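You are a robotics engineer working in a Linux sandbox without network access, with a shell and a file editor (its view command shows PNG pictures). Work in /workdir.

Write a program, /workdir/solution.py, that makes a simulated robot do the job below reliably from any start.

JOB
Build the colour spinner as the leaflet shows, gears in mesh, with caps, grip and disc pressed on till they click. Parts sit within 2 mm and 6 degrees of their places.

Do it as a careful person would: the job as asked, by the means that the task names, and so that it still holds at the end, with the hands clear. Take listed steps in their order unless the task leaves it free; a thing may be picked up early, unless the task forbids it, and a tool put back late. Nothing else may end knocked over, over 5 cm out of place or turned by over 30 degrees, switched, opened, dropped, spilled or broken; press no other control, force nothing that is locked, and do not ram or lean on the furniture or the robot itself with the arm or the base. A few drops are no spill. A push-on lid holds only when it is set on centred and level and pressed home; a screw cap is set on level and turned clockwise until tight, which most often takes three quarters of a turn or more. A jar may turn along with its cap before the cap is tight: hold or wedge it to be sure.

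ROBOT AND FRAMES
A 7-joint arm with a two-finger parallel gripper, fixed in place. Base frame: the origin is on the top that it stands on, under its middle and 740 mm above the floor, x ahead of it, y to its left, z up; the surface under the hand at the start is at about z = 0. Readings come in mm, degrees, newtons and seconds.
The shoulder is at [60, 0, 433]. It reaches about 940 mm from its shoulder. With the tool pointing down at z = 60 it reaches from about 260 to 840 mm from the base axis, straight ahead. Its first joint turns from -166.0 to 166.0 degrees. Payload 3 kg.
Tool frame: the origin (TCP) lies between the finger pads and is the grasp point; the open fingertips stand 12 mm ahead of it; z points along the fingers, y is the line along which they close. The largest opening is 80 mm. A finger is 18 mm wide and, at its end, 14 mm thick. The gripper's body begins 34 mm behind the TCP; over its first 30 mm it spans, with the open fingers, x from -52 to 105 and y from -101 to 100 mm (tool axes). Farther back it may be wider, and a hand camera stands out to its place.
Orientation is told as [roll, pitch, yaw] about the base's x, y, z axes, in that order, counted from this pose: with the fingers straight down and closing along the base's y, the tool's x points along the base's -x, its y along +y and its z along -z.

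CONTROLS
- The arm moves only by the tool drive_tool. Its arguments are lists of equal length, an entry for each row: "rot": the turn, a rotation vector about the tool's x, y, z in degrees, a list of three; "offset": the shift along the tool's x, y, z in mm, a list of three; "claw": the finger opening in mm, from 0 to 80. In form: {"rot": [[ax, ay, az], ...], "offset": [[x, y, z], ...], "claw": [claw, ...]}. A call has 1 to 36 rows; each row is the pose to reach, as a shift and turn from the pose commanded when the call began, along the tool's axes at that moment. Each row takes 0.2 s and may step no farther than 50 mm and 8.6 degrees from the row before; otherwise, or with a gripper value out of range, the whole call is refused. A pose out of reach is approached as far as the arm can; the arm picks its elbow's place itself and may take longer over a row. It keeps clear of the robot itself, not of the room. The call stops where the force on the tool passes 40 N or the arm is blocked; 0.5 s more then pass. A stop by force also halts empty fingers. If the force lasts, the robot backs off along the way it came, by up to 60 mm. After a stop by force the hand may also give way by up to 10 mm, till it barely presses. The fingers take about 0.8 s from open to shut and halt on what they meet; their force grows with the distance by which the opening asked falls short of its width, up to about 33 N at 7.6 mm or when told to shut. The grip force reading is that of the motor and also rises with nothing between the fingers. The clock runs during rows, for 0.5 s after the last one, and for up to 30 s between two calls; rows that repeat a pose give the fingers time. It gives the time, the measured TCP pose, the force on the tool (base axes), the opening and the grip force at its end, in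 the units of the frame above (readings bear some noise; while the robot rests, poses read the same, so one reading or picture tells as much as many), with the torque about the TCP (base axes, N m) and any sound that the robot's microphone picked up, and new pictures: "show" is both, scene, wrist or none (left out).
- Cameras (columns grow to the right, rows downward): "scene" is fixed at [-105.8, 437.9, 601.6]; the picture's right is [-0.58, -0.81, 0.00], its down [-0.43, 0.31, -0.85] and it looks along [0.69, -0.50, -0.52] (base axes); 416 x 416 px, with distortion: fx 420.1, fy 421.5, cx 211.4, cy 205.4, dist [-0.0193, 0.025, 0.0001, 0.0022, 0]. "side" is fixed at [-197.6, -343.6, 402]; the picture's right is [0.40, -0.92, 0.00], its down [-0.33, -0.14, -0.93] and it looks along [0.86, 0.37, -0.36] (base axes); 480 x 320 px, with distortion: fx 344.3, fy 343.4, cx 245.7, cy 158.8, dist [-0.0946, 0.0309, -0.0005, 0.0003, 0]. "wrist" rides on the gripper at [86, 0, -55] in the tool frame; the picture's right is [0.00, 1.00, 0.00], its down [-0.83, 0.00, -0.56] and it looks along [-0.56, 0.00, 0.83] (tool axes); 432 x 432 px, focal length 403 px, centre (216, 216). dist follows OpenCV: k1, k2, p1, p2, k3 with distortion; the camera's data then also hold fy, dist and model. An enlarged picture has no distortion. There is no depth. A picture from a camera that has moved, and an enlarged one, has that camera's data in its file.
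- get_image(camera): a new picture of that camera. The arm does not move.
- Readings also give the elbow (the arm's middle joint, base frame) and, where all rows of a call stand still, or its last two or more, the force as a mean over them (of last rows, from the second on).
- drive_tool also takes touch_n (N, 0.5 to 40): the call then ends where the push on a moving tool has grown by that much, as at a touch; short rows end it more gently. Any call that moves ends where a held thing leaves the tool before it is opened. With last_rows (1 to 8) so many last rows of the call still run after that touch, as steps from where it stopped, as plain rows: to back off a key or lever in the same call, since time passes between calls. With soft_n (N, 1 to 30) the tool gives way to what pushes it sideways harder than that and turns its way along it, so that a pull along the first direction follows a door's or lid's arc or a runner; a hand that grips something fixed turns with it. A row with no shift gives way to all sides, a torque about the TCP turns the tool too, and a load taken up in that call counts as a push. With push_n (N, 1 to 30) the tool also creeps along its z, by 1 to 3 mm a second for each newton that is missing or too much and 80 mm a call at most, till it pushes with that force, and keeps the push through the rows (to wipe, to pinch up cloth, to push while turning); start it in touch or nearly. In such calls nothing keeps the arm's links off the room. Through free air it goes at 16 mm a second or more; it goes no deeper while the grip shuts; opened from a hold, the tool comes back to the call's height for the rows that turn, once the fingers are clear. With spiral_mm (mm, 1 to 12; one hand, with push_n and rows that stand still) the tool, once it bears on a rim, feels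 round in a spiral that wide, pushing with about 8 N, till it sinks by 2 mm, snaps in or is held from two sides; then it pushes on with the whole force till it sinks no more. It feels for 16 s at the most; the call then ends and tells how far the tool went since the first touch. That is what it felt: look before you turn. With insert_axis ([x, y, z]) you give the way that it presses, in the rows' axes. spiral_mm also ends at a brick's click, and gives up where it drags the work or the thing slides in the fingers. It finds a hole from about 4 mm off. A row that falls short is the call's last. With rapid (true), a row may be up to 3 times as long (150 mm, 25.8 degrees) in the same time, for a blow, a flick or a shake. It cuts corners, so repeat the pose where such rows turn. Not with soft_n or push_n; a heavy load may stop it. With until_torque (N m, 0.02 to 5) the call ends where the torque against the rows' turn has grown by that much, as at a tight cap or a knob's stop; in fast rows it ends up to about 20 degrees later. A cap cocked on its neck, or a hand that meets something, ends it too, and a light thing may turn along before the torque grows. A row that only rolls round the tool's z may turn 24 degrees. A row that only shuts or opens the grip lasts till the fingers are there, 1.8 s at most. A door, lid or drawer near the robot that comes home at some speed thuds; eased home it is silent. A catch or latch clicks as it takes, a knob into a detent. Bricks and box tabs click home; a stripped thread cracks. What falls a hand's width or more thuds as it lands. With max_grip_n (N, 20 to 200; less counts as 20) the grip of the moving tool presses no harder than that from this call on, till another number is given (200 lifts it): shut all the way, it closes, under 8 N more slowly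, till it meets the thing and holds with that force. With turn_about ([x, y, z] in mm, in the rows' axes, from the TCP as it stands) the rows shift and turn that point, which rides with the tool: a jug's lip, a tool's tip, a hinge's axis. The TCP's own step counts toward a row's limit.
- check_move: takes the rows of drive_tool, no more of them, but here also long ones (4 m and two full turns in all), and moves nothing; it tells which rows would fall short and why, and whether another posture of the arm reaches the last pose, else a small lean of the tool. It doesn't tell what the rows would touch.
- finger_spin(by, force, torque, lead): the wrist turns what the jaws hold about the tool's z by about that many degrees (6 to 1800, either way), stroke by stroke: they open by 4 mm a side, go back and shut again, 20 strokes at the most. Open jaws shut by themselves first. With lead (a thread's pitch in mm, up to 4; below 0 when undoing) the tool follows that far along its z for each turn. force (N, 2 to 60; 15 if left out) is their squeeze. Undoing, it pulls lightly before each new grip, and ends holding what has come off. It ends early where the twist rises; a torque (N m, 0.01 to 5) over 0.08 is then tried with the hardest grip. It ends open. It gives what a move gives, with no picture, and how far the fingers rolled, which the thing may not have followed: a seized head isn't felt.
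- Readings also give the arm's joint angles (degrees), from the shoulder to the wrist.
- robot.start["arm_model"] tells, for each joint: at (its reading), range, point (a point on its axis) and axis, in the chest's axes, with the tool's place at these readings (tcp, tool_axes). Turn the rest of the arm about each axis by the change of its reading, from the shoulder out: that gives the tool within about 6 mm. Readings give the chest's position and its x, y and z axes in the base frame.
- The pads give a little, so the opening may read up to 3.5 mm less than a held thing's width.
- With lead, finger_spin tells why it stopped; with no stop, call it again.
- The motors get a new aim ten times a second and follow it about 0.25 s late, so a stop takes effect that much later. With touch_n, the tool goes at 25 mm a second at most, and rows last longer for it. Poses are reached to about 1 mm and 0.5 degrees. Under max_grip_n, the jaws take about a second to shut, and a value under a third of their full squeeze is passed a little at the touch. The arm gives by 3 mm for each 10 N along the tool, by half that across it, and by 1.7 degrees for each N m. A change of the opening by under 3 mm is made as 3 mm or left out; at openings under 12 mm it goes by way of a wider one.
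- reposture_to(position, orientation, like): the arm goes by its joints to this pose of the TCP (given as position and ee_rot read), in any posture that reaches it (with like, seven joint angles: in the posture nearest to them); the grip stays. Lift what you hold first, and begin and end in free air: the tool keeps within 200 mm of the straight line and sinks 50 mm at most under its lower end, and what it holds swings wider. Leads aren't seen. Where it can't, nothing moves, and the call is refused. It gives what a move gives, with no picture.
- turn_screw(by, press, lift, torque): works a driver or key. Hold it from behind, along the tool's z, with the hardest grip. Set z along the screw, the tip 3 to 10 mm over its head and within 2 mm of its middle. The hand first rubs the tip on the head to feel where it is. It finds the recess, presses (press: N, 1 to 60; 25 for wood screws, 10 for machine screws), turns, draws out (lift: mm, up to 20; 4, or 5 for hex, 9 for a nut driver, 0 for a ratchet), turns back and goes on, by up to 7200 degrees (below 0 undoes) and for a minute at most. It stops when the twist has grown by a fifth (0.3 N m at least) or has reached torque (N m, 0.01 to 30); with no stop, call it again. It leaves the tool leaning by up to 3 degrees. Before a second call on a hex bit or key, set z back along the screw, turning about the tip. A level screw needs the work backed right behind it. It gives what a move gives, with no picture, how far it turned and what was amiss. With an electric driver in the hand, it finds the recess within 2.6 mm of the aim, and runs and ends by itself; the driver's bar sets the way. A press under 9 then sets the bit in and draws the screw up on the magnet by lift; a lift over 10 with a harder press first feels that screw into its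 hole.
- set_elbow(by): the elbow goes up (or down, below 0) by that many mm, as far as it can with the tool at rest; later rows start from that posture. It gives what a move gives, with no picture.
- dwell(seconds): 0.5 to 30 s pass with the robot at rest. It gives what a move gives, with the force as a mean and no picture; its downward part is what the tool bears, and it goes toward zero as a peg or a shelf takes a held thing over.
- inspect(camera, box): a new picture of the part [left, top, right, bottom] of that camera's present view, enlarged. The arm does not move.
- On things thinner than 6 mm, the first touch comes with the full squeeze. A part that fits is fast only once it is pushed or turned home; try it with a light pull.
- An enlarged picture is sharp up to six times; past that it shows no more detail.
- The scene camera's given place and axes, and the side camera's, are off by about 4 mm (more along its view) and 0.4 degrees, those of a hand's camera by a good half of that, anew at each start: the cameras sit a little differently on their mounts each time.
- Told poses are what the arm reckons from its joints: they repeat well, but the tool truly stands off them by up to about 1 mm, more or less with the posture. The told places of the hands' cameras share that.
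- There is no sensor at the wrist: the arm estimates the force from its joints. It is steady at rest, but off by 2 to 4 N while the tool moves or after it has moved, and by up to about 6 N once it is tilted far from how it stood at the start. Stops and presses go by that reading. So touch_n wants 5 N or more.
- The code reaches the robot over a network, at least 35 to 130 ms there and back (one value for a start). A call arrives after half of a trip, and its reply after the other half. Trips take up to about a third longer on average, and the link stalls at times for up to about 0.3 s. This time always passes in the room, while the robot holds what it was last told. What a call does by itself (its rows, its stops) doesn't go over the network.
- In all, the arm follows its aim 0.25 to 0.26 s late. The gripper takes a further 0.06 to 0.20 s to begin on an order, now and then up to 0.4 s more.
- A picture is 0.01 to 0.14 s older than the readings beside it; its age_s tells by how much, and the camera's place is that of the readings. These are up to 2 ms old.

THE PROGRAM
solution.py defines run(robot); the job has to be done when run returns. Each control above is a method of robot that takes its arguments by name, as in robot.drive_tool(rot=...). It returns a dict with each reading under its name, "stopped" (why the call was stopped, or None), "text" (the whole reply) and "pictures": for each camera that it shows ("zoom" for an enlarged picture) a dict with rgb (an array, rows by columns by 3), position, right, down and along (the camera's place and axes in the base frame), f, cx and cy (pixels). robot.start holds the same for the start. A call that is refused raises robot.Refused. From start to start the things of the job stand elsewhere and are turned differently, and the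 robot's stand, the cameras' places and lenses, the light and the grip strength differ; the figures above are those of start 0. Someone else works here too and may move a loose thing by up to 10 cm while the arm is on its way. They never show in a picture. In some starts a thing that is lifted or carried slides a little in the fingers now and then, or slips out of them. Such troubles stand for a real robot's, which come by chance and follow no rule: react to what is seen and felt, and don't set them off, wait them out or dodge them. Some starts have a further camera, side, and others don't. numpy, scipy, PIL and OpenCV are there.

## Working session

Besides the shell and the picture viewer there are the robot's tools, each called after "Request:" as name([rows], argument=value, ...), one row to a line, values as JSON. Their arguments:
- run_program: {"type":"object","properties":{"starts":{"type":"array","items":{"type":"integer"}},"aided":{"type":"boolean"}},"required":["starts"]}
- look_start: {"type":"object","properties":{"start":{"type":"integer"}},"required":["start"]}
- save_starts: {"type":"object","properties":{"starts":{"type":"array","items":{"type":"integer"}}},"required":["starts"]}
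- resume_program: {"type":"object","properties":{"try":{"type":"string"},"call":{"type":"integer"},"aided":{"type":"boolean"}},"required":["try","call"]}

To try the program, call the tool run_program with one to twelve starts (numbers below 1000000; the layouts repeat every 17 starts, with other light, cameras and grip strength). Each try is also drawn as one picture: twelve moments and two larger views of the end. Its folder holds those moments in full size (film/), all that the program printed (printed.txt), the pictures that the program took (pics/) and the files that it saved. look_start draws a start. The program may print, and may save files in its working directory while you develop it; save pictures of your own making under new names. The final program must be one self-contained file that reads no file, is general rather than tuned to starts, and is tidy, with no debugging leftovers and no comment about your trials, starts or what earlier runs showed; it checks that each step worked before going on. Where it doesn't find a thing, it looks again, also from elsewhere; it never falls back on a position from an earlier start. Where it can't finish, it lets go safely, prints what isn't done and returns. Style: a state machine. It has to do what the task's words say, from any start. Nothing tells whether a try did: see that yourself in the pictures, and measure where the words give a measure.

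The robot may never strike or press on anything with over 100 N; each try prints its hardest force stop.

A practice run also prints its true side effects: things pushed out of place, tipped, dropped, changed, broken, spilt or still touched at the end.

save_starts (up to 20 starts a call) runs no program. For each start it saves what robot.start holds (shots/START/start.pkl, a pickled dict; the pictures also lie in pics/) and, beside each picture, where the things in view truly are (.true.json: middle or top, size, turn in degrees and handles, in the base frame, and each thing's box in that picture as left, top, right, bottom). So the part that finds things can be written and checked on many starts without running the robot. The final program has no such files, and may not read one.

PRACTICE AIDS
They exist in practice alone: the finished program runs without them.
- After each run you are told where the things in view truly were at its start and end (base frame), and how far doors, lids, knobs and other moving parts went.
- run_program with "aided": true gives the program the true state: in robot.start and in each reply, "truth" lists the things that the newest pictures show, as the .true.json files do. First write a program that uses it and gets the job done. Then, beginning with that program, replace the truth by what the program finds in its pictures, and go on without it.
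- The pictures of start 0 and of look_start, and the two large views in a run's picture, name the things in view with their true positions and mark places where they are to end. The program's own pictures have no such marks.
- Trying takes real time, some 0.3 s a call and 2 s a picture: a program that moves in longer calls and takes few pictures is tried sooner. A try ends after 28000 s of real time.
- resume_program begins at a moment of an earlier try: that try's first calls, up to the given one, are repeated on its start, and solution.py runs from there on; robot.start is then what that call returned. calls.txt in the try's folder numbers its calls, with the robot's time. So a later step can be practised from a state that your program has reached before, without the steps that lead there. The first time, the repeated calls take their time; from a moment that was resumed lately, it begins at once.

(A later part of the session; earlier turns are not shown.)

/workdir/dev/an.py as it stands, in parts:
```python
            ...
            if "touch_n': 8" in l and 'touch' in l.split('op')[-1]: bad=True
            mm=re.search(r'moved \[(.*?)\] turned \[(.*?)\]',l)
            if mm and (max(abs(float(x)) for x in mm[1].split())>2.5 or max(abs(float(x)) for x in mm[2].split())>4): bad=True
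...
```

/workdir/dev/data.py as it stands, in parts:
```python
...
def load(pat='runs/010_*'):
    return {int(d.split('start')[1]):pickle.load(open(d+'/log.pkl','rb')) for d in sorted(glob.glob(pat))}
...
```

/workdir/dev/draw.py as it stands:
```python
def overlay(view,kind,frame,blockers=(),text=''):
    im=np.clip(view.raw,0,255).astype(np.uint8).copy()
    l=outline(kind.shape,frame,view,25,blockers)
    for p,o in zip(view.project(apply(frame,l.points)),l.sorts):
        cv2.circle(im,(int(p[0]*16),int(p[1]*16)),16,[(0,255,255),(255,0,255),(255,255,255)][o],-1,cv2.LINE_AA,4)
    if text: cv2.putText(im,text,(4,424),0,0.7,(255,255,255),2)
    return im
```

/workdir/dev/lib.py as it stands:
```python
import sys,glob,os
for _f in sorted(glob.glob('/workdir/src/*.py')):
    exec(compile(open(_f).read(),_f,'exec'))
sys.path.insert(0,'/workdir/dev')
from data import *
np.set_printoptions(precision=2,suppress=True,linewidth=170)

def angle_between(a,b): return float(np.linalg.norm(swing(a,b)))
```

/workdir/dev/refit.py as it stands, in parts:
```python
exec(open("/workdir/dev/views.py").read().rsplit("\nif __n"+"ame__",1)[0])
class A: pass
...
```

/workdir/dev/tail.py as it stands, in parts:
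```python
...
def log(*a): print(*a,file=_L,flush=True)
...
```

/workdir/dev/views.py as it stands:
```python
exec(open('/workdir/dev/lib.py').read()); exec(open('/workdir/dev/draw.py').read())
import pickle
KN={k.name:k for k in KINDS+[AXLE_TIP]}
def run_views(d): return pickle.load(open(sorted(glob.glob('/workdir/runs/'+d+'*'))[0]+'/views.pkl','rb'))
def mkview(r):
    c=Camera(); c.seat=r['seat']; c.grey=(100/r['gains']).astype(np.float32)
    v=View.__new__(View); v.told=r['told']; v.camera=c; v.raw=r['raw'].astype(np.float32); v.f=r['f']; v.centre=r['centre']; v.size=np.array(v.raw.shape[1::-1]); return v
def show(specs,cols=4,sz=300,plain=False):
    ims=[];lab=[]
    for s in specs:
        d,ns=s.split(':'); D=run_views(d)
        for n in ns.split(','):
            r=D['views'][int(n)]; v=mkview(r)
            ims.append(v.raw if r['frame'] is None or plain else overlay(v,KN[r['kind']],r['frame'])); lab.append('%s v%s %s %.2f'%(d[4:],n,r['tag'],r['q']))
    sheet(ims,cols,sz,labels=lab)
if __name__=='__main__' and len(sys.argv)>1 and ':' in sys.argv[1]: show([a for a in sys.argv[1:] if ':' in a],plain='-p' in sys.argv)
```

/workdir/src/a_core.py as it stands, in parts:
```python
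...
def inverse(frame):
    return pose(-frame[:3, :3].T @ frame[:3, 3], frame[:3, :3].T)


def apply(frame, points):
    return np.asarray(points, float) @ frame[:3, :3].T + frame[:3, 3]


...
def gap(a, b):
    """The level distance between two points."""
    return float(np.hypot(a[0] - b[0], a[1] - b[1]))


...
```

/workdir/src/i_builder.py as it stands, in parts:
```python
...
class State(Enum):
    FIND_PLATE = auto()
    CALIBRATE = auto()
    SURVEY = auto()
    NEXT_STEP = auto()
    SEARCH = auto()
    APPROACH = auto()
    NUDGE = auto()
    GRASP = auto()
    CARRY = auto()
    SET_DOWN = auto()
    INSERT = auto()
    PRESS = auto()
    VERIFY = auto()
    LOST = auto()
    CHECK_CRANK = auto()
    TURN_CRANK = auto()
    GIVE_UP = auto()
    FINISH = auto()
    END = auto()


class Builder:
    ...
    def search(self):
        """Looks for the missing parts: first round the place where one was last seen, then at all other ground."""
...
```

Request:
run_program(starts=[176,177,178,179,180,181,182,183,184,185,186,188])

```text
start 176: the program ran to its end; ended at 679 s after 453 calls; force stops 0; side effects: gear knob on the floor; picture: runs/048_start176/film.png
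truly, at the start (base frame, mm): gear plate middle [495.0, -60.0, 46.0], turned -180.0 degrees; tall pinion middle [631.0, -100.0, 38.0], turned 59.0 degrees; short spacer middle [712.0, 118.0, 5.0], turned -158.0 degrees; medium spacer middle [308.0, -17.0, 22.0], turned -64.0 degrees; long spacer middle [668.0, 74.0, 27.0], turned 113.0 degrees; double gear middle [782.0, -45.0, 22.0], turned 138.0 degrees; double gear middle [235.0, -70.0, 22.0], turned -180.0 degrees; crank gear middle [288.0, -162.0, 13.0], turned 41.0 degrees; axle cap middle [657.0, 111.0, 7.0], turned -106.0 degrees; axle cap middle [380.0, 6.0, 19.0], turned 6.0 degrees; axle cap middle [249.0, 2.0, 19.0], turned 46.0 degrees; crank grip middle [466.0, 58.0, 20.0], turned -82.0 degrees; colour disc middle [605.0, 38.0, 18.0], turned -180.0 degrees; gear project board middle [495.0, -20.0, 10.0], turned -180.0 degrees
truly, at the end (base frame, mm): gear plate middle [495.0, -60.0, 46.0], turned -180.0 degrees; tall pinion middle [547.0, -60.0, 48.0], turned 59.0 degrees; medium spacer middle [478.0, -60.0, 32.0], turned 9.0 degrees; long spacer middle [443.0, -60.0, 37.0], turned 178.0 degrees; double gear middle [513.0, -60.0, 42.0], turned 170.0 degrees; double gear middle [478.0, -60.0, 52.0], turned -176.0 degrees; crank gear middle [443.0, -60.0, 65.0], turned 178.0 degrees; axle cap middle [478.0, -60.0, 68.0], turned -88.0 degrees; axle cap middle [512.0, -60.0, 58.0], turned 30.0 degrees; axle cap middle [443.0, -60.0, 78.0], turned 64.0 degrees; crank grip middle [537.0, 365.0, -732.0], turned 154.0 degrees; colour disc middle [605.0, 38.0, 18.0], turned -180.0 degrees; gear project board middle [495.0, -20.0, 10.0], turned -180.0 degrees; colour spinner leaflet middle [598.0,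 -343.0, 133.0], turned -178.0 degrees
Not done: crank grip on the crank gear; colour disc on the tall pinion

start 177: the program ran to its end; ended at 601 s after 439 calls; force stops 0; side effects: none; picture: runs/048_start177/film.png
truly, at the start (base frame, mm): gear plate middle [428.0, 272.0, 46.0], turned -135.0 degrees; tall pinion middle [605.0, 312.0, 26.0], turned -168.0 degrees; short spacer middle [523.0, 579.0, 5.0], turned 145.0 degrees; medium spacer middle [251.0, 176.0, 22.0], turned 167.0 degrees; long spacer middle [481.0, 552.0, 15.0], turned 65.0 degrees; double gear middle [608.0, 508.0, 22.0], turned 172.0 degrees; double gear middle [251.0, 81.0, 22.0], turned -135.0 degrees; crank gear middle [346.0, 115.0, 25.0], turned -19.0 degrees; axle cap middle [532.0, 443.0, 19.0], turned -70.0 degrees; axle cap middle [420.0, 135.0, 7.0], turned 84.0 degrees; axle cap middle [198.0, 132.0, 19.0], turned -150.0 degrees; crank grip middle [247.0, 245.0, 20.0], turned 174.0 degrees; colour disc middle [436.0, 419.0, 18.0], turned -135.0 degrees; gear project board middle [400.0, 301.0, 10.0], turned -135.0 degrees; colour spinner leaflet middle [692.0, 127.0, 133.0], turned -145.0 degrees
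truly, at the end (base frame, mm): gear plate middle [429.0, 270.0, 46.0], turned -136.0 degrees; tall pinion middle [467.0, 305.0, 48.0], turned -169.0 degrees; medium spacer middle [417.0, 258.0, 32.0], turned -164.0 degrees; long spacer middle [392.0, 234.0, 37.0], turned 124.0 degrees; double gear middle [442.0, 282.0, 42.0], turned 164.0 degrees; double gear middle [417.0, 258.0, 52.0], turned -130.0 degrees; crank gear middle [392.0, 234.0, 65.0], turned -137.0 degrees; axle cap middle [417.0, 258.0, 68.0], turned -53.0 degrees; axle cap middle [442.0, 282.0, 58.0], turned 106.0 degrees; axle cap middle [392.0, 234.0, 78.0], turned -127.0 degrees; crank grip middle [379.0, 222.0, 75.0], turned 37.0 degrees; colour disc middle [467.0, 305.0, 72.0], turned -135.0 degrees; gear project board middle [400.0, 301.0, 10.0], turned -135.0 degrees; colour spinner leaflet middle [692.0, 127.0, 133.0], turned -145.0 degrees
The colour spinner is built.

start 178: the program ran to its end; ended at 629 s after 462 calls; force stops 1, the hardest at 40 N; side effects: none; picture: runs/048_start178/film.png
truly, at the start (base frame, mm): gear plate middle [495.0, -60.0, 46.0], turned -180.0 degrees; tall pinion middle [624.0, -62.0, 38.0], turned 74.0 degrees; short spacer middle [770.0, 113.0, 5.0], turned -19.0 degrees; medium spacer middle [305.0, 7.0, 22.0], turned 81.0 degrees; long spacer middle [679.0, 108.0, 15.0], turned 14.0 degrees; double gear middle [728.0, -36.0, 22.0], turned -105.0 degrees; double gear middle [235.0, -70.0, 22.0], turned -180.0 degrees; crank gear middle [301.0, -157.0, 13.0], turned 162.0 degrees; axle cap middle [774.0, 54.0, 19.0], turned 104.0 degrees; axle cap middle [444.0, 37.0, 19.0], turned -30.0 degrees; axle cap middle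 [229.0, -136.0, 7.0], turned 106.0 degrees; crank grip middle [633.0, -150.0, 8.0], turned -31.0 degrees; colour disc middle [605.0, 38.0, 18.0], turned -180.0 degrees; colour spinner leaflet middle [506.0, -351.0, 133.0], turned 169.0 degrees; gear project board middle [495.0, -20.0, 10.0], turned -180.0 degrees
truly, at the end (base frame, mm): gear plate middle [495.0, -60.0, 46.0], turned 180.0 degrees; tall pinion middle [547.0, -60.0, 48.0], turned 75.0 degrees; short spacer middle [512.0, -60.0, 27.0], turned 46.0 degrees; medium spacer middle [478.0, -60.0, 32.0], turned 147.0 degrees; long spacer middle [443.0, -60.0, 37.0], turned 73.0 degrees; double gear middle [512.0, -60.0, 42.0], turned -77.0 degrees; double gear middle [478.0, -60.0, 52.0], turned -178.0 degrees; crank gear middle [443.0, -60.0, 65.0], turned -179.0 degrees; axle cap middle [443.0, -60.0, 78.0], turned 145.0 degrees; axle cap middle [512.0, -60.0, 58.0], turned -6.0 degrees; axle cap middle [478.0, -60.0, 68.0], turned 131.0 degrees; crank grip middle [425.0, -60.0, 75.0], turned 28.0 degrees; colour disc middle [547.0, -60.0, 72.0], turned 180.0 degrees; gear project board middle [495.0, -20.0, 10.0], turned -180.0 degrees; colour spinner leaflet middle [506.0, -351.0, 133.0], turned 169.0 degrees
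The colour spinner is built.

start 179: the program ran to its end; ended at 606 s after 429 calls; force stops 0; side effects: none; picture: runs/048_start179/film.png
truly, at the start (base frame, mm): gear plate middle [392.0, 308.0, 46.0], turned -135.0 degrees; tall pinion middle [522.0, 369.0, 38.0], turned -77.0 degrees; short spacer middle [380.0, 526.0, 5.0], turned 40.0 degrees; medium spacer middle [207.0, 244.0, 22.0], turned -140.0 degrees; long spacer middle [532.0, 533.0, 27.0], turned 175.0 degrees; double gear middle [563.0, 458.0, 22.0], turned 77.0 degrees; double gear middle [216.0, 117.0, 22.0], turned -135.0 degrees; crank gear middle [320.0, 87.0, 13.0], turned -134.0 degrees; axle cap middle [462.0, 619.0, 7.0], turned 65.0 degrees; axle cap middle [340.0, 428.0, 19.0], turned -43.0 degrees; axle cap middle [231.0, 62.0, 19.0], turned 159.0 degrees; crank grip middle [229.0, 307.0, 20.0], turned -69.0 degrees; colour disc middle [401.0, 455.0, 18.0], turned -135.0 degrees; colour spinner leaflet middle [639.0, 191.0, 133.0], turned -131.0 degrees; gear project board middle [364.0, 336.0, 10.0], turned -135.0 degrees
truly, at the end (base frame, mm): gear plate middle [392.0, 304.0, 46.0], turned -136.0 degrees; tall pinion middle [429.0, 340.0, 48.0], turned -90.0 degrees; medium spacer middle [380.0, 292.0, 32.0], turned -81.0 degrees; long spacer middle [355.0, 268.0, 37.0], turned -115.0 degrees; double gear middle [405.0, 316.0, 42.0], turned 87.0 degrees; double gear middle [380.0, 292.0, 52.0], turned -126.0 degrees; crank gear middle [355.0, 268.0, 65.0], turned -138.0 degrees; axle cap middle [355.0, 268.0, 78.0], turned 106.0 degrees; axle cap middle [404.0, 316.0, 58.0], turned -19.0 degrees; axle cap middle [380.0, 292.0, 68.0],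 turned -166.0 degrees; crank grip middle [342.0, 256.0, 75.0], turned -141.0 degrees; colour disc middle [429.0, 340.0, 72.0], turned -135.0 degrees; gear project board middle [364.0, 336.0, 10.0], turned -135.0 degrees; colour spinner leaflet middle [639.0, 191.0, 133.0], turned -131.0 degrees
The colour spinner is built.

start 180: the program ran to its end; ended at 656 s after 480 calls; force stops 0; side effects: none; picture: runs/048_start180/film.png
truly, at the start (base frame, mm): gear plate middle [495.0, -110.0, 46.0], turned -180.0 degrees; tall pinion middle [628.0, -235.0, 11.0], turned 177.0 degrees; short spacer middle [690.0, 8.0, 17.0], turned -167.0 degrees; medium spacer middle [273.0, -20.0, 22.0], turned -166.0 degrees; long spacer middle [767.0, -10.0, 27.0], turned 44.0 degrees; double gear middle [755.0, -120.0, 22.0], turned -180.0 degrees; double gear middle [235.0, -120.0, 22.0], turned -180.0 degrees; crank gear middle [253.0, -206.0, 13.0], turned -112.0 degrees; axle cap middle [702.0, -54.0, 19.0], turned 56.0 degrees; axle cap middle [653.0, -109.0, 19.0], turned -139.0 degrees; axle cap middle [244.0, 56.0, 7.0], turned 29.0 degrees; crank grip middle [489.0, 13.0, 20.0], turned 132.0 degrees; colour disc middle [605.0, -12.0, 18.0], turned -180.0 degrees; colour spinner leaflet middle [559.0, -403.0, 133.0], turned 163.0 degrees; gear project board middle [495.0, -70.0, 10.0], turned -180.0 degrees; orange t-shirt middle [50.0, -388.0, 32.0], its own corners (two of the hem, then the upper outer ends) [[45.0, -309.0, 1.0], [53.0, -381.0, 1.0], [-49.0, -437.0, 1.0], [126.0, -333.0, 1.0]], the middle of its top edge [27.0, -472.0, 5.0], 20% lying open
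truly, at the end (base frame, mm): gear plate middle [495.0, -110.0, 46.0], turned -180.0 degrees; tall pinion middle [547.0, -110.0, 48.0], turned -172.0 degrees; short spacer middle [512.0, -110.0, 27.0], turned -90.0 degrees; medium spacer middle [478.0, -110.0, 32.0], turned 159.0 degrees; long spacer middle [443.0, -110.0, 37.0], turned 104.0 degrees; double gear middle [512.0, -110.0, 42.0], turned -170.0 degrees; double gear middle [478.0, -110.0, 52.0], turned -151.0 degrees; crank gear middle [444.0, -110.0, 65.0], turned -179.0 degrees; axle cap middle [478.0, -110.0, 68.0], turned 74.0 degrees; axle cap middle [512.0, -110.0, 58.0], turned -111.0 degrees; axle cap middle [443.0, -110.0, 78.0], turned 44.0 degrees; crank grip middle [426.0, -110.0, 75.0], turned -163.0 degrees; colour disc middle [547.0, -110.0, 72.0], turned -180.0 degrees; gear project board middle [495.0, -70.0, 10.0], turned -180.0 degrees; colour spinner leaflet middle [559.0, -403.0, 133.0], turned 163.0 degrees
The colour spinner is built.

start 181: the program ran to its end; ended at 643 s after 464 calls; force stops 0; side effects: none; picture: runs/048_start181/film.png
truly, at the start (base frame, mm): gear plate middle [343.0, -357.0, 46.0], turned 135.0 degrees; tall pinion middle [333.0, -223.0, 38.0], turned -35.0 degrees; short spacer middle [578.0, -428.0, 17.0], turned -18.0 degrees; medium spacer middle [247.0, -214.0, 22.0], turned 6.0 degrees; long spacer middle [491.0, -467.0, 27.0], turned 51.0 degrees; double gear middle [577.0, -543.0, 22.0], turned 136.0 degrees; double gear middle [152.0, -180.0, 22.0], turned 135.0 degrees; crank gear middle [161.0, -271.0, 22.0], turned 49.0 degrees; axle cap middle [652.0, -457.0, 7.0], turned 53.0 degrees; axle cap middle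 [259.0, -256.0, 19.0], turned -152.0 degrees; axle cap middle [192.0, -104.0, 19.0], turned -171.0 degrees; crank grip middle [374.0, -255.0, 19.0], turned -69.0 degrees; colour disc middle [490.0, -366.0, 18.0], turned 135.0 degrees; gear project board middle [371.0, -329.0, 10.0], turned 135.0 degrees; colour spinner leaflet middle [240.0, -619.0, 133.0], turned 147.0 degrees
truly, at the end (base frame, mm): gear plate middle [342.0, -359.0, 46.0], turned 134.0 degrees; tall pinion middle [378.0, -396.0, 48.0], turned -34.0 degrees; short spacer middle [354.0, -371.0, 27.0], turned 47.0 degrees; medium spacer middle [330.0, -347.0, 32.0], turned 35.0 degrees; long spacer middle [307.0, -322.0, 37.0], turned 109.0 degrees; double gear middle [354.0, -371.0, 42.0], turned 160.0 degrees; double gear middle [331.0, -346.0, 52.0], turned 138.0 degrees; crank gear middle [307.0, -322.0, 65.0], turned 134.0 degrees; axle cap middle [306.0, -321.0, 78.0], turned 136.0 degrees; axle cap middle [354.0, -371.0, 58.0], turned -151.0 degrees; axle cap middle [330.0, -346.0, 68.0], turned 157.0 degrees; crank grip middle [294.0, -309.0, 75.0], turned -62.0 degrees; colour disc middle [378.0, -396.0, 72.0], turned 135.0 degrees; gear project board middle [371.0, -329.0, 10.0], turned 135.0 degrees; colour spinner leaflet middle [240.0, -619.0, 133.0], turned 147.0 degrees
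The colour spinner is built.

start 182: the program ran to its end; ended at 603 s after 440 calls; force stops 0; side effects: none; picture: runs/048_start182/film.png
truly, at the start (base frame, mm): gear plate middle [495.0, -60.0, 46.0], turned -180.0 degrees; tall pinion middle [620.0, -148.0, 26.0], turned -42.0 degrees; short spacer middle [651.0, 111.0, 5.0], turned 141.0 degrees; medium spacer middle [280.0, 23.0, 22.0], turned 12.0 degrees; long spacer middle [662.0, 50.0, 27.0], turned -66.0 degrees; double gear middle [760.0, -26.0, 22.0], turned -43.0 degrees; double gear middle [235.0, -70.0, 22.0], turned -180.0 degrees; crank gear middle [271.0, -161.0, 13.0], turned 97.0 degrees; axle cap middle [698.0, 111.0, 7.0], turned 121.0 degrees; axle cap middle [382.0, -77.0, 19.0], turned 69.0 degrees; axle cap middle [231.0, 74.0, 19.0], turned -151.0 degrees; crank grip middle [493.0, 46.0, 20.0], turned -79.0 degrees; colour disc middle [605.0, 38.0, 18.0], turned -180.0 degrees; gear project board middle [495.0, -20.0, 10.0], turned -180.0 degrees
truly, at the end (base frame, mm): gear plate middle [495.0, -60.0, 46.0], turned -180.0 degrees; tall pinion middle [546.0, -60.0, 48.0], turned -43.0 degrees; short spacer middle [512.0, -60.0, 27.0], turned -154.0 degrees; medium spacer middle [478.0, -60.0, 32.0], turned -36.0 degrees; long spacer middle [443.0, -60.0, 37.0], turned 6.0 degrees; double gear middle [512.0, -60.0, 42.0], turned -12.0 degrees; double gear middle [478.0, -59.0, 52.0], turned -177.0 degrees; crank gear middle [443.0, -60.0, 65.0], turned -179.0 degrees; axle cap middle [478.0, -60.0, 68.0], turned 142.0 degrees; axle cap middle [512.0, -60.0, 58.0], turned 69.0 degrees; axle cap middle [443.0, -60.0, 78.0], turned -151.0 degrees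; crank grip middle [425.0, -60.0, 75.0], turned -161.0 degrees; colour disc middle [546.0, -60.0, 72.0], turned -180.0 degrees; gear project board middle [495.0, -20.0, 10.0], turned -180.0 degrees; colour spinner leaflet middle [516.0, -328.0, 133.0], turned -178.0 degrees
The colour spinner is built.

start 183: the program ran to its end; ended at 663 s after 456 calls; force stops 1, the hardest at 40 N; side effects: none; picture: runs/048_start183/film.png
truly, at the start (base frame, mm): gear plate middle [495.0, -60.0, 46.0], turned 180.0 degrees; tall pinion middle [634.0, -142.0, 26.0], turned -138.0 degrees; short spacer middle [751.0, 36.0, 17.0], turned 87.0 degrees; medium spacer middle [300.0, 35.0, 22.0], turned 180.0 degrees; long spacer middle [699.0, 79.0, 27.0], turned 100.0 degrees; double gear middle [787.0, -24.0, 22.0], turned 18.0 degrees; double gear middle [235.0, -70.0, 22.0], turned 180.0 degrees; crank gear middle [333.0, -27.0, 25.0], turned -19.0 degrees; axle cap middle [715.0, 9.0, 19.0], turned -104.0 degrees; axle cap middle [368.0, -83.0, 19.0], turned -95.0 degrees; axle cap middle [230.0, 9.0, 19.0], turned -33.0 degrees; crank grip middle [364.0, -139.0, 7.0], turned -78.0 degrees; colour disc middle [605.0, 38.0, 18.0], turned 180.0 degrees; gear project board middle [495.0, -20.0, 10.0], turned 180.0 degrees
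truly, at the end (base frame, mm): gear plate middle [494.0, -60.0, 46.0], turned 180.0 degrees; tall pinion middle [546.0, -60.0, 48.0], turned -138.0 degrees; short spacer middle [511.0, -60.0, 27.0], turned 104.0 degrees; medium spacer middle [477.0, -60.0, 32.0], turned -113.0 degrees; long spacer middle [442.0, -60.0, 37.0], turned 160.0 degrees; double gear middle [511.0, -60.0, 42.0], turned 28.0 degrees; double gear middle [477.0, -60.0, 52.0], turned -177.0 degrees; crank gear middle [442.0, -60.0, 65.0], turned -180.0 degrees; axle cap middle [477.0, -60.0, 68.0], turned -97.0 degrees; axle cap middle [511.0, -60.0, 58.0], turned -95.0 degrees; axle cap middle [442.0, -60.0, 78.0], turned -26.0 degrees; crank grip middle [424.0, -60.0, 75.0], turned -75.0 degrees; colour disc middle [546.0, -60.0, 72.0], turned 180.0 degrees; gear project board middle [495.0, -20.0, 10.0], turned -180.0 degrees; colour spinner leaflet middle [526.0, -307.0, 133.0], turned -179.0 degrees
The colour spinner is built.

start 184: the program ran to its end; ended at 659 s after 491 calls; force stops 0; side effects: none; picture: runs/048_start184/film.png
truly, at the start (base frame, mm): gear plate middle [308.0, -393.0, 46.0], turned 135.0 degrees; tall pinion middle [338.0, -600.0, 11.0], turned 106.0 degrees; short spacer middle [612.0, -463.0, 5.0], turned 113.0 degrees; medium spacer middle [203.0, -237.0, 22.0], turned 55.0 degrees; long spacer middle [518.0, -388.0, 15.0], turned 101.0 degrees; double gear middle [471.0, -560.0, 22.0], turned 61.0 degrees; double gear middle [117.0, -216.0, 22.0], turned 135.0 degrees; crank gear middle [87.0, -323.0, 13.0], turned 54.0 degrees; axle cap middle [575.0, -423.0, 7.0], turned -98.0 degrees; axle cap middle [233.0, -272.0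, 19.0], turned -62.0 degrees; axle cap middle [173.0, -175.0, 19.0], turned -117.0 degrees; crank grip middle [374.0, -279.0, 20.0], turned -152.0 degrees; colour disc middle [455.0, -401.0, 18.0], turned 135.0 degrees; colour spinner leaflet middle [143.0, -612.0, 133.0], turned 134.0 degrees; orange t-shirt middle [-204.0, -274.0, 32.0], its own corners (two of the hem, then the upper outer ends) [[-152.0, -215.0, 1.0], [-196.0, -272.0, 1.0], [-309.0, -239.0, 1.0], [-111.0, -289.0, 1.0]], the middle of its top edge [-279.0, -317.0, 5.0], 20% lying open
truly, at the end (base frame, mm): gear plate middle [308.0, -393.0, 46.0], turned 135.0 degrees; tall pinion middle [344.0, -429.0, 48.0], turned 72.0 degrees; short spacer middle [320.0, -405.0, 27.0], turned 178.0 degrees; medium spacer middle [295.0, -381.0, 32.0], turned 126.0 degrees; long spacer middle [271.0, -356.0, 37.0], turned 163.0 degrees; double gear middle [320.0, -405.0, 42.0], turned 69.0 degrees; double gear middle [296.0, -380.0, 52.0], turned 146.0 degrees; crank gear middle [271.0, -356.0, 65.0], turned 133.0 degrees; axle cap middle [271.0, -356.0, 78.0], turned -57.0 degrees; axle cap middle [320.0, -405.0, 58.0], turned -38.0 degrees; axle cap middle [296.0, -381.0, 68.0], turned -117.0 degrees; crank grip middle [259.0, -343.0, 75.0], turned 115.0 degrees; colour disc middle [344.0, -429.0, 72.0], turned 135.0 degrees; gear project board middle [336.0, -364.0, 10.0], turned 135.0 degrees; colour spinner leaflet middle [143.0, -612.0, 133.0], turned 134.0 degrees
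The colour spinner is built.

start 185: the program ran to its end; ended at 573 s after 433 calls; force stops 0; side effects: none; picture: runs/048_start185/film.png
truly, at the start (base frame, mm): gear plate middle [308.0, -393.0, 46.0], turned 135.0 degrees; tall pinion middle [390.0, -487.0, 38.0], turned 170.0 degrees; short spacer middle [567.0, -401.0, 5.0], turned 110.0 degrees; medium spacer middle [175.0, -291.0, 22.0], turned 120.0 degrees; long spacer middle [614.0, -487.0, 15.0], turned 124.0 degrees; double gear middle [488.0, -554.0, 22.0], turned 56.0 degrees; double gear middle [117.0, -216.0, 22.0], turned 135.0 degrees; crank gear middle [100.0, -313.0, 13.0], turned -129.0 degrees; axle cap middle [530.0, -509.0, 19.0], turned -76.0 degrees; axle cap middle [334.0, -287.0, 19.0], turned 66.0 degrees; axle cap middle [180.0, -117.0, 19.0], turned -102.0 degrees; crank grip middle [181.0, -368.0, 12.0], turned -94.0 degrees; colour disc middle [455.0, -401.0, 18.0], turned 135.0 degrees; colour spinner leaflet middle [49.0, -490.0, 133.0], turned 129.0 degrees; gear project board middle [336.0, -364.0, 10.0], turned 135.0 degrees
truly, at the end (base frame, mm): gear plate middle [305.0, -393.0, 46.0], turned 134.0 degrees; tall pinion middle [341.0, -430.0, 48.0], turned 140.0 degrees; short spacer middle [317.0, -405.0, 27.0], turned 175.0 degrees; medium spacer middle [293.0, -380.0, 32.0], turned -158.0 degrees; long spacer middle [269.0, -355.0, 37.0], turned -178.0 degrees; double gear middle [317.0, -405.0, 42.0], turned 103.0 degrees; double gear middle [293.0, -380.0, 52.0], turned 144.0 degrees; crank gear middle [269.0, -355.0, 65.0], turned 131.0 degrees; axle cap middle [293.0, -380.0, 68.0], turned -58.0 degrees; axle cap middle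 [317.0, -405.0, 58.0], turned 89.0 degrees; axle cap middle [269.0, -355.0, 78.0], turned -133.0 degrees; crank grip middle [257.0, -342.0, 75.0], turned -5.0 degrees; colour disc middle [341.0, -430.0, 72.0], turned 135.0 degrees; gear project board middle [336.0, -364.0, 10.0], turned 135.0 degrees; colour spinner leaflet middle [49.0, -490.0, 133.0], turned 129.0 degrees
The colour spinner is built.

start 186: the program ran to its end; ended at 734 s after 542 calls; force stops 0; side effects: none; picture: runs/048_start186/film.png
truly, at the start (base frame, mm): gear plate middle [392.0, 308.0, 46.0], turned -135.0 degrees; tall pinion middle [286.0, 365.0, 38.0], turned 141.0 degrees; short spacer middle [454.0, 532.0, 17.0], turned -118.0 degrees; medium spacer middle [319.0, 122.0, 10.0], turned -69.0 degrees; long spacer middle [499.0, 442.0, 27.0], turned 131.0 degrees; double gear middle [547.0, 515.0, 22.0], turned 50.0 degrees; double gear middle [216.0, 117.0, 22.0], turned -135.0 degrees; crank gear middle [291.0, 62.0, 13.0], turned 55.0 degrees; axle cap middle [433.0, 584.0, 7.0], turned 58.0 degrees; axle cap middle [447.0, 186.0, 7.0], turned 86.0 degrees; axle cap middle [65.0, 225.0, 7.0], turned -129.0 degrees; crank grip middle [532.0, 340.0, 8.0], turned 35.0 degrees; colour disc middle [401.0, 455.0, 18.0], turned -135.0 degrees; colour spinner leaflet middle [543.0, 52.0, 133.0], turned -139.0 degrees; gear project board middle [364.0, 336.0, 10.0], turned -135.0 degrees; mug middle [495.0, -304.0, 48.0], turned -85.0 degrees
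truly, at the end (base frame, mm): gear plate middle [392.0, 308.0, 46.0], turned -135.0 degrees; tall pinion middle [429.0, 344.0, 48.0], turned 149.0 degrees; short spacer middle [405.0, 320.0, 27.0], turned -123.0 degrees; medium spacer middle [380.0, 295.0, 32.0], turned 12.0 degrees; long spacer middle [356.0, 271.0, 37.0], turned -157.0 degrees; double gear middle [404.0, 320.0, 42.0], turned 59.0 degrees; double gear middle [380.0, 295.0, 52.0], turned -108.0 degrees; crank gear middle [356.0, 271.0, 65.0], turned -134.0 degrees; axle cap middle [380.0, 295.0, 68.0], turned 76.0 degrees; axle cap middle [405.0, 320.0, 58.0], turned 105.0 degrees; axle cap middle [356.0, 271.0, 78.0], turned -178.0 degrees; crank grip middle [343.0, 258.0, 75.0], turned -160.0 degrees; colour disc middle [429.0, 344.0, 72.0], turned -135.0 degrees; gear project board middle [364.0, 336.0, 10.0], turned -135.0 degrees; colour spinner leaflet middle [543.0, 52.0, 133.0], turned -139.0 degrees
The colour spinner is built.

start 188: the program ran to its end; ended at 658 s after 470 calls; force stops 0; side effects: none; picture: runs/048_start188/film.png
truly, at the start (base frame, mm): gear plate middle [308.0, -393.0, 46.0], turned 135.0 degrees; tall pinion middle [327.0, -580.0, 11.0], turned -55.0 degrees; short spacer middle [617.0, -460.0, 5.0], turned -30.0 degrees; medium spacer middle [205.0, -188.0, 22.0], turned -157.0 degrees; long spacer middle [542.0, -463.0, 27.0], turned -125.0 degrees; double gear middle [494.0, -535.0, 22.0], turned 32.0 degrees; double gear middle [117.0, -216.0, 22.0], turned 135.0 degrees; crank gear middle [187.0, -286.0, 25.0], turned 135.0 degrees; axle cap middle [583.0, -425.0, 7.0], turned -48.0 degrees; axle cap middle [214.0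, -478.0, 7.0], turned -174.0 degrees; axle cap middle [210.0, -101.0, 19.0], turned 178.0 degrees; crank grip middle [329.0, -523.0, 8.0], turned 15.0 degrees; colour disc middle [455.0, -401.0, 18.0], turned 135.0 degrees; colour spinner leaflet middle [28.0, -511.0, 133.0], turned 129.0 degrees; mug middle [-304.0, -495.0, 48.0], turned -175.0 degrees; orange t-shirt middle [-204.0, -274.0, 32.0], its own corners (two of the hem, then the upper outer ends) [[-152.0, -215.0, 1.0], [-196.0, -272.0, 1.0], [-309.0, -239.0, 1.0], [-111.0, -289.0, 1.0]], the middle of its top edge [-279.0, -317.0, 5.0], 20% lying open
truly, at the end (base frame, mm): gear plate middle [308.0, -393.0, 46.0], turned 135.0 degrees; tall pinion middle [344.0, -430.0, 48.0], turned -64.0 degrees; short spacer middle [320.0, -405.0, 27.0], turned 48.0 degrees; medium spacer middle [295.0, -381.0, 32.0], turned -177.0 degrees; long spacer middle [271.0, -356.0, 37.0], turned -65.0 degrees; double gear middle [320.0, -405.0, 42.0], turned 70.0 degrees; double gear middle [296.0, -381.0, 52.0], turned 144.0 degrees; crank gear middle [271.0, -356.0, 65.0], turned 131.0 degrees; axle cap middle [295.0, -381.0, 68.0], turned -19.0 degrees; axle cap middle [320.0, -405.0, 58.0], turned -127.0 degrees; axle cap middle [271.0, -356.0, 78.0], turned 155.0 degrees; crank grip middle [259.0, -343.0, 75.0], turned 91.0 degrees; colour disc middle [344.0, -430.0, 72.0], turned 135.0 degrees; gear project board middle [336.0, -365.0, 10.0], turned 135.0 degrees; colour spinner leaflet middle [28.0, -511.0, 133.0], turned 129.0 degrees
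The colour spinner is built.
```

```bash
cd /workdir && python3 dev/an.py 048 -q | cut -c1-120; grep -l "leant\|blocked" runs/048_*/log.txt; awk '/APPROACH.*crank grip/{f=1} f' runs/048_start176/log.txt | grep -v "set_e" | cut -c1-230 | head -24; sed -n '/^    def setting_down/,/^    def fitting/p' src/g_plan.py | head -70
```

```text
048_start188 #470 t658 cpu136 fku_agcD.......:::aLS_agcDagcD::KF
048_start179 #429 t606 cpu123 fku_.......:::agcD::KF
048_start178 #462 t629 cpu139 fku_aLS_....aa...:::agcDagcD::KF
048_start186 #542 t734 cpu181 fkuS_......a.::agcD:agcDagcD::KF
048_start184 #491 t659 cpu140 fku_agcDagcD..a.....:::aagcD::KTKF
048_start176 #453 t679 cpu265 ku_...agcciv_..a.:::aagcLS_a!F
048_start183 #456 t662 cpu158 ku_.......::agcD:agcDagcD::KF
048_start182 #440 t603 cpu131 fku_.......:::agcD::KTKF
048_start180 #480 t656 cpu139 fku_agcDagcD.......:::agcDagcD::KF
048_start177 #439 t601 cpu124 ku_.......:::agcD::KF
048_start181 #464 t643 cpu137 ku_.......aLS_:agcD::agcDagcD::KF
048_start185 #433 t573 cpu127 fku_.aLS_......::agcD:::KF
> APPROACH #343 t496 cpu129 crank grip on the crank gear
   plan grasp [474.   61.8  29. ] y38 p60 r-0 c95 0.4s
   v67 loose crank grip q0.81 [  37.6 -107.6   19.3] tilt90.1 spin-141.9  0.4s
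   plan grasp [468.   55.4  27.2] y38 p55 r-0 c94 0.4s
> APPROACH #348 t505 cpu131 crank grip on the crank gear
   plan grasp [468.   55.4  27.2] y38 p55 r-0 c94 0.4s
   v68 loose crank grip q0.84 [  37.6 -107.6   19.3] tilt90.1 spin-141.9  0.5s
   plan grasp [468.   55.4  27.2] y38 p55 r-0 c94 0.5s
> GRASP #352 t509 cpu132 
   #354 drive {'touch_n': 8} t514 [467.8, 55.6, 27.2] F [-1.4, 1.7, -0.3] op 28.5 
   #357 drive {} t517 [503.1, 84.1, 66.7] F [-1.3, 1.3, -0.7] op 0.0 stopped in row 3: the held thing left the tool; the commanded pose is now the measured one
> CARRY #357 t517 cpu132 
   plan fitting None 0.0s
   plan setting_down [424.5  40.   27.3] y68 p-23 r0 c38 0.7s
> LOST #357 t517 cpu133 
> SEARCH #357 t517 cpu133 
   v69 loose crank grip q0.39 [ 43.9 -41.   60.8] tilt94.4 spin179.3  2.2s
   v70 loose crank grip q0.00 [-98.5 -67.3  14.3] tilt0.0 spin180.0  1.7s
   v71 loose crank grip q0.49 [ 93.2 -32.7  65.4] tilt80.4 spin-179.4  2.2s
   v72 loose crank grip q0.29 [-102.6  -68.2   19.2] tilt90.0 spin-106.1  1.3s
   v73 loose crank grip q0.33 [-117.   -91.4   30.2] tilt90.0 spin90.1  1.0s
   v74 loose crank grip q0.41 [-91.4  27.3  29.2] tilt90.0 spin-0.1  1.4s
   v75 loose crank grip q0.49 [ -6.8 -37.8  19.6] tilt89.3 spin95.1  2.2s
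   v76 loose crank grip q0.37 [ 50.9 -49.9  68.3] tilt87.6 spin94.1  2.1s
    def setting_down(self, thing, held, step):
        """Stands the held part on a free spot of the board, or lays it down there such that it can be stood up."""
        shape, solids, obstacles = thing.kind.shape, self.bench.solids(thing), self.bench.obstacles(thing)
        opening, spots = self.arm.opening + 13, self.free_spots(thing)
        leans = [(40 * lean / most_standing_lean(shape), lean)
                 for lean in np.arange(0, min(most_standing_lean(shape), lean_of(held)) + 0.1, 3)]
        leans += [(LAYING_COST + abs(lean - shape.lies[0]), lean) for lean in lying_leans(shape)]
        options = []
        for lean_cost, lean in leans:
            rest = resting(shape, held, lean)
            drop = max(0, 1.2 - lowest(rest, finger_balls(round(opening))))
            if drop > 3 or lean_of(rest) > MOST_LEAN or lowest(rest, body_balls()) + drop < 3 - BOARD_TOP:
                continue
            for (spot_cost, spot), yaw in product(spots, heading(-self.arm.aim[:3, 0]) + np.arange(0, 360, 30)):
                tool = pose(spot + Z * drop, turn(Z * yaw)) @ rest
                options.append((lean_cost + spot_cost + 6 * drop + self.effort(tool), (tool, drop, lean)))

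        def check(option):
            tool, drop, lean = option
            way, hover = [tool, tool @ pose(-Z * 20), tool @ pose(-Z * HOVER)], shifted(tool, Z * 45)
            if self.margin(way, opening, solids) < 0.5 or not (self.reaches(tool) and self.reaches(hover)):
                return None
            if lean > 60 and not self.grasp(thing, step, settled(shape, shifted(tool, -Z * drop) @ held)):
                return None
            tight = max(0, 10 - self.room(way, hand_balls(round(opening)), obstacles, 10))
            return Plan(2 * tight, tool, hover, opening)

        return cheapest(options, check)
```

```bash
cd /workdir && cat > dev/t_drops.py <<'E'
exec(open('/workdir/dev/views.py').read().split("if __name")[0])
import re
for f in sorted(glob.glob('runs/0*/log.txt')):
    L=open(f).read().split('\n')
    try: D=pickle.load(open(f.replace('log.txt','views.pkl'),'rb')); P=D['plate']
    except Exception: continue
    if P is None or int(f[5:8])<20: continue
    if len(open(f.replace('log.txt','calls.txt')).read().split('\n'))>0 and not any('CALIBRATE' in l for l in L[:20]): continue
    part=''; state=''
    for i,l in enumerate(L):
        m=re.match(r'> APPROACH.*cpu\d+ (.*) on ',l)
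        if m: part=m.group(1)
        if l.startswith('> '): state=l.split()[1]
        if 'left the tool' in l:
            p=np.array(eval(re.search(r't\d+ (\[.*?\])',l).group(1))); q=apply(inverse(P),p)
            nxt=next((k for k in L[i:] if k.startswith('> APPROACH') or 'GIVE_UP' in k),'')
            j=L.index(nxt,i) if nxt else i
            fd=next((k for k in L[j:j+8] if 'loose '+part in k),None)
            r=np.array([float(x) for x in re.search(r'\[(.*?)\]',fd).group(1).split()]) if fd else None
            print(f[5:17],'%-14s %-6s'%(part,state),re.search(r'row \d+',l).group(0),'at',np.round(q),'found',None if r is None else np.round(r[:2]),'' if r is None else 'went %.0f'%gap(r,q))
E
python3 dev/t_drops.py
```

```text
022_start78/ yellow gear    CARRY  row 6 at [ 63.  47. 117.] found [124.  56.] went 61
023_start102 tall pinion    CARRY  row 5 at [-54.   3. 148.] found [-36. 101.] went 100
024_start104 long spacer    GRASP  row 3 at [-281. -170.   87.] found [-307. -185.] went 30
024_start104 axle cap       CARRY  row 4 at [-21.  -6. 120.] found [-36. -55.] went 51
029_start131 medium spacer  CARRY  row 8 at [  4.  -6. 138.] found [ 23. -11.] went 21
029_start135 crank grip     CARRY  row 9 at [ -95. -110.  115.] found [ 18. -28.] went 140
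029_start138 long spacer    GRASP  row 3 at [-278. -179.   93.] found [-270. -204.] went 27
029_start139 axle cap       CARRY  row 5 at [ -5.  24. 116.] found [32. 71.] went 60
041_start146 short spacer   GRASP  row 3 at [-195. -116.   86.] found [-198. -116.] went 3
041_start146 blue gear      CARRY  row 3 at [-158.   25.  111.] found [-222.   21.] went 64
041_start146 yellow gear    CARRY  row 6 at [ 88.  53. 113.] found [122.  34.] went 38
046_start170 medium spacer  CARRY  row 3 at [112. -69.  97.] found [185. -70.] went 73
048_start176 crank grip     GRASP  row 3 at [  -7. -143.   66.] found [114.  63.] went 239
```

```bash
cd /workdir && tail -16 runs/048_start176/log.txt | grep -v "set_e" | cut -c1-200; sed -n '/^    def insert(self)/,$p' src/i_builder.py
```

```text
   v85 loose crank grip q0.59 [204.5  67.2  -5.2] tilt87.6 spin179.7  1.0s
> NEXT_STEP #446 t611 cpu163 
> APPROACH #446 t611 cpu163 crank grip on the crank gear
   plan grasp None 5.9s
   plan end_grasp None 1.8s
   plan grasp None 11.7s
   plan nudge None 26.5s
   v86 loose crank grip q0.46 [113.8  63.2 -12.1] tilt34.4 spin-175.4  0.7s
   plan grasp None 11.5s
   plan end_grasp None 0.0s
   plan grasp None 18.0s
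   plan nudge None 26.0s
> GIVE_UP #451 t648 cpu265 
> FINISH #451 t648 cpu265 
> END #453 t679 cpu265 
    def insert(self):
        """Lowers the part over its axle. It feels for the bore on meeting the tip, and for gaps on meeting teeth."""
        arm, plan, step = self.arm, self.plan, self.step
        seat, tip = self.bench.seat(step)
        over = shifted(plan.tool, Z * (tip - (plan.tool @ self.held)[2, 3]))
        arm.move(shifted(over, Z * 28), step=15)
        for height in (10, 2.5):
            arm.move(*[shifted(over, Z * height)] * 2, step=12)
            arm.make_up(0.5)
        goal, arm.clicks, last, remedies = shifted(plan.tool, -Z), 0, np.inf, 0
        while remedies < 5:
            left = self.lower(goal)
            if not self.holds():
                return State.LOST
            on_tip = (arm.at @ self.held)[2, 3] > tip - (2.2 if step.clicks else 3)
            if not on_tip and (left < 2.5 or step.clicks):
                break
            if last - left < 1:
                remedies += 1
                if on_tip and remedies > 1:
                    arm.move(shifted(arm.aim, Z * 20), step=8)
                    return State.CARRY
                if on_tip:
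                    arm.press(10, spiral_mm=4)
                elif step.meshes:
                    arm.move(shifted(arm.aim, Z * 3))
                    self.twist(step.kind.shape.pitch * (-1) ** remedies * 0.3 * remedies)
            goal, last = shifted(arm.at, Z * (goal - arm.at)[2, 3]), left
        if step.clicks:
            return State.PRESS
        pin_astray = heading((inverse(seat) @ arm.at @ self.held)[:, 0])
        if step.kind.shape.cranked and left < 2.5 and 2 < abs(pin_astray) < 12:
            arm.move(shifted(arm.at, Z * 0.3))
            self.twist(-pin_astray)
        self.let_go()
        return State.VERIFY

    def press(self):
        """Presses till the part clicks."""
        arm = self.arm
        for options in ({}, {'spiral_mm': 2}):
            if not arm.clicks:
                arm.press(PRESS, **options)
                arm.ease()
            if not arm.clicks:
                self.lower(shifted(arm.aim, -Z * 25), HARDEST_PRESS)
                arm.ease()
        self.thing.clicked, arm.clicks = arm.clicks > 0, 0
        self.let_go()
        return State.VERIFY

    def verify(self):
        """Looks whether the part sits at its place. One that should have clicked is pressed once more if it did not."""
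        if not self.track_plate():
            return State.GIVE_UP
        thing, (seat, tip) = self.thing, self.bench.seat(self.step)
        thing.frame = spun(seat, heading((inverse(seat) @ thing.frame)[:, 0]))
        fit = self.eye.fit_upright(thing, tip - seat[2, 3])
        if fit.quality < GOOD_FIT and not thing.clicked:
            return State.LOST
        spin = heading((inverse(seat) @ fit.frame)[:, 0])
        silent = self.step.clicks and self.visits[State.PRESS] < 2
        astray = thing.kind.shape.cranked and abs(spin) > 5 and self.visits[State.INSERT] < 3
        if not thing.clicked and (silent or astray or fit.frame[2, 3] - seat[2, 3] > 1.5):
            thing.frame, thing.perched = fit.frame, True
            return State.APPROACH
        thing.frame = spun(seat, spin)
        thing.step, thing.quality, thing.perched = self.step, 1.0, False
        return State.NEXT_STEP

    def lost(self):
        self.last_seen, self.held = self.thing.middle * (1, 1, 0), None
        self.bench.things.remove(self.thing)
        return State.SEARCH

    # -- the end

    def crank_turn(self):
        """How far the crank with its grip stands turned from the way that the leaflet shows."""
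        return heading(apply(inverse(self.bench.axle(self.step.axle)), self.thing.middle))

    def check_crank(self):
        """Looks from above whether the pressing has turned the crank."""
        self.thing = self.bench.fitted(BLACK_GRIP)
        self.step = self.thing.step
        if self.look_at(self.thing.middle, 170, self.any_yaw(), (8, 16, 24, 34)):
            fit = self.eye.fit_level(self.thing, 6)
            self.thing.frame = fit.frame
            if fit.quality > SURE_FIT and abs(self.crank_turn()) > 4.5 and self.visits[State.TURN_CRANK] < 2:
                return State.TURN_CRANK
        return State.FINISH

    def turn_crank(self):
        """Turns the crank back by its grip."""
        plan = self.plan = self.planner.grasp(self.thing, self.step)
        if plan and self.travel(plan.hover, plan.opening) and self.reach_in():
            self.arm.set_claw(0)
            self.held = inverse(plan.tool) @ self.thing.frame
            self.twist(-self.crank_turn())
            self.let_go()
        return State.CHECK_CRANK if self.track_plate() else State.FINISH

    def give_up(self):
        """Puts down what the hand holds."""
        arm = self.arm
        if self.held is not None:
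            self.plan = self.planner.setting_down(self.thing, self.held, self.step)
            if not (self.plan and self.travel(self.plan.hover)):
                self.plan = Plan(0, shifted(arm.aim, -Z * arm.aim[2, 3]), opening=arm.opening + 10)
            self.lower(self.plan.tool, 6)
            self.let_go()
        return State.FINISH

    def finish(self):
        """Takes the hand clear, and tells what is not done."""
        arm = self.arm
        self.travel(shifted(arm.aim, Z * np.clip(200 - arm.aim[2, 3], 0, 120)))
        done = [thing.step for thing in self.bench.things]
        left = [str(step) for step in STEPS if step not in done]
        print('Not done: ' + '; '.join(left) if left else 'The colour spinner is built.')
        return State.END


def run(robot):
    Builder(robot).run()
```

```bash
cd /workdir && ls && ls src dev && wc -l src/* && diff -r src /tmp/src_bak_048 && echo same
```

```text
dev
pics
runs
shots
solution.py
src
start0
tools_show.py
dev:
an.py
ba.py
base.py
bench.py
benches.pkl
build.sh
cal.pkl
col.py
collect.py
data.py
draw.py
drop.py
e1.py
e2.py
e3.py
e4.py
e5.py
e6.py
ed.py
grid.py
layouts.pkl
lg.sh
lib.py
mkresume.py
prof.py
rect.py
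refit.py
solution_027.py
solution_final_042.py
t_all.py
t_ba.py
t_bal.py
t_cal.py
t_cal2.py
t_dbg.py
t_dims.py
t_dims2.py
t_drops.py
t_face.py
t_fit.py
t_flip.py
t_inside.py
t_look.py
t_marks.py
t_plan.py
t_plate.py
t_rand.py
t_regress.py
t_room.py
t_spot.py
t_stand.py
t_tip.py
tail.py
views.py
x1.py
x2.py

src:
a_core.py
b_robot.py
c_kit.py
d_view.py
e_fit.py
f_spot.py
g_plan.py
h_eye.py
i_builder.py
   149 src/a_core.py
   219 src/b_robot.py
   176 src/c_kit.py
   177 src/d_view.py
   248 src/e_fit.py
    60 src/f_spot.py
   569 src/g_plan.py
   137 src/h_eye.py
   454 src/i_builder.py
  2189 total
same
```

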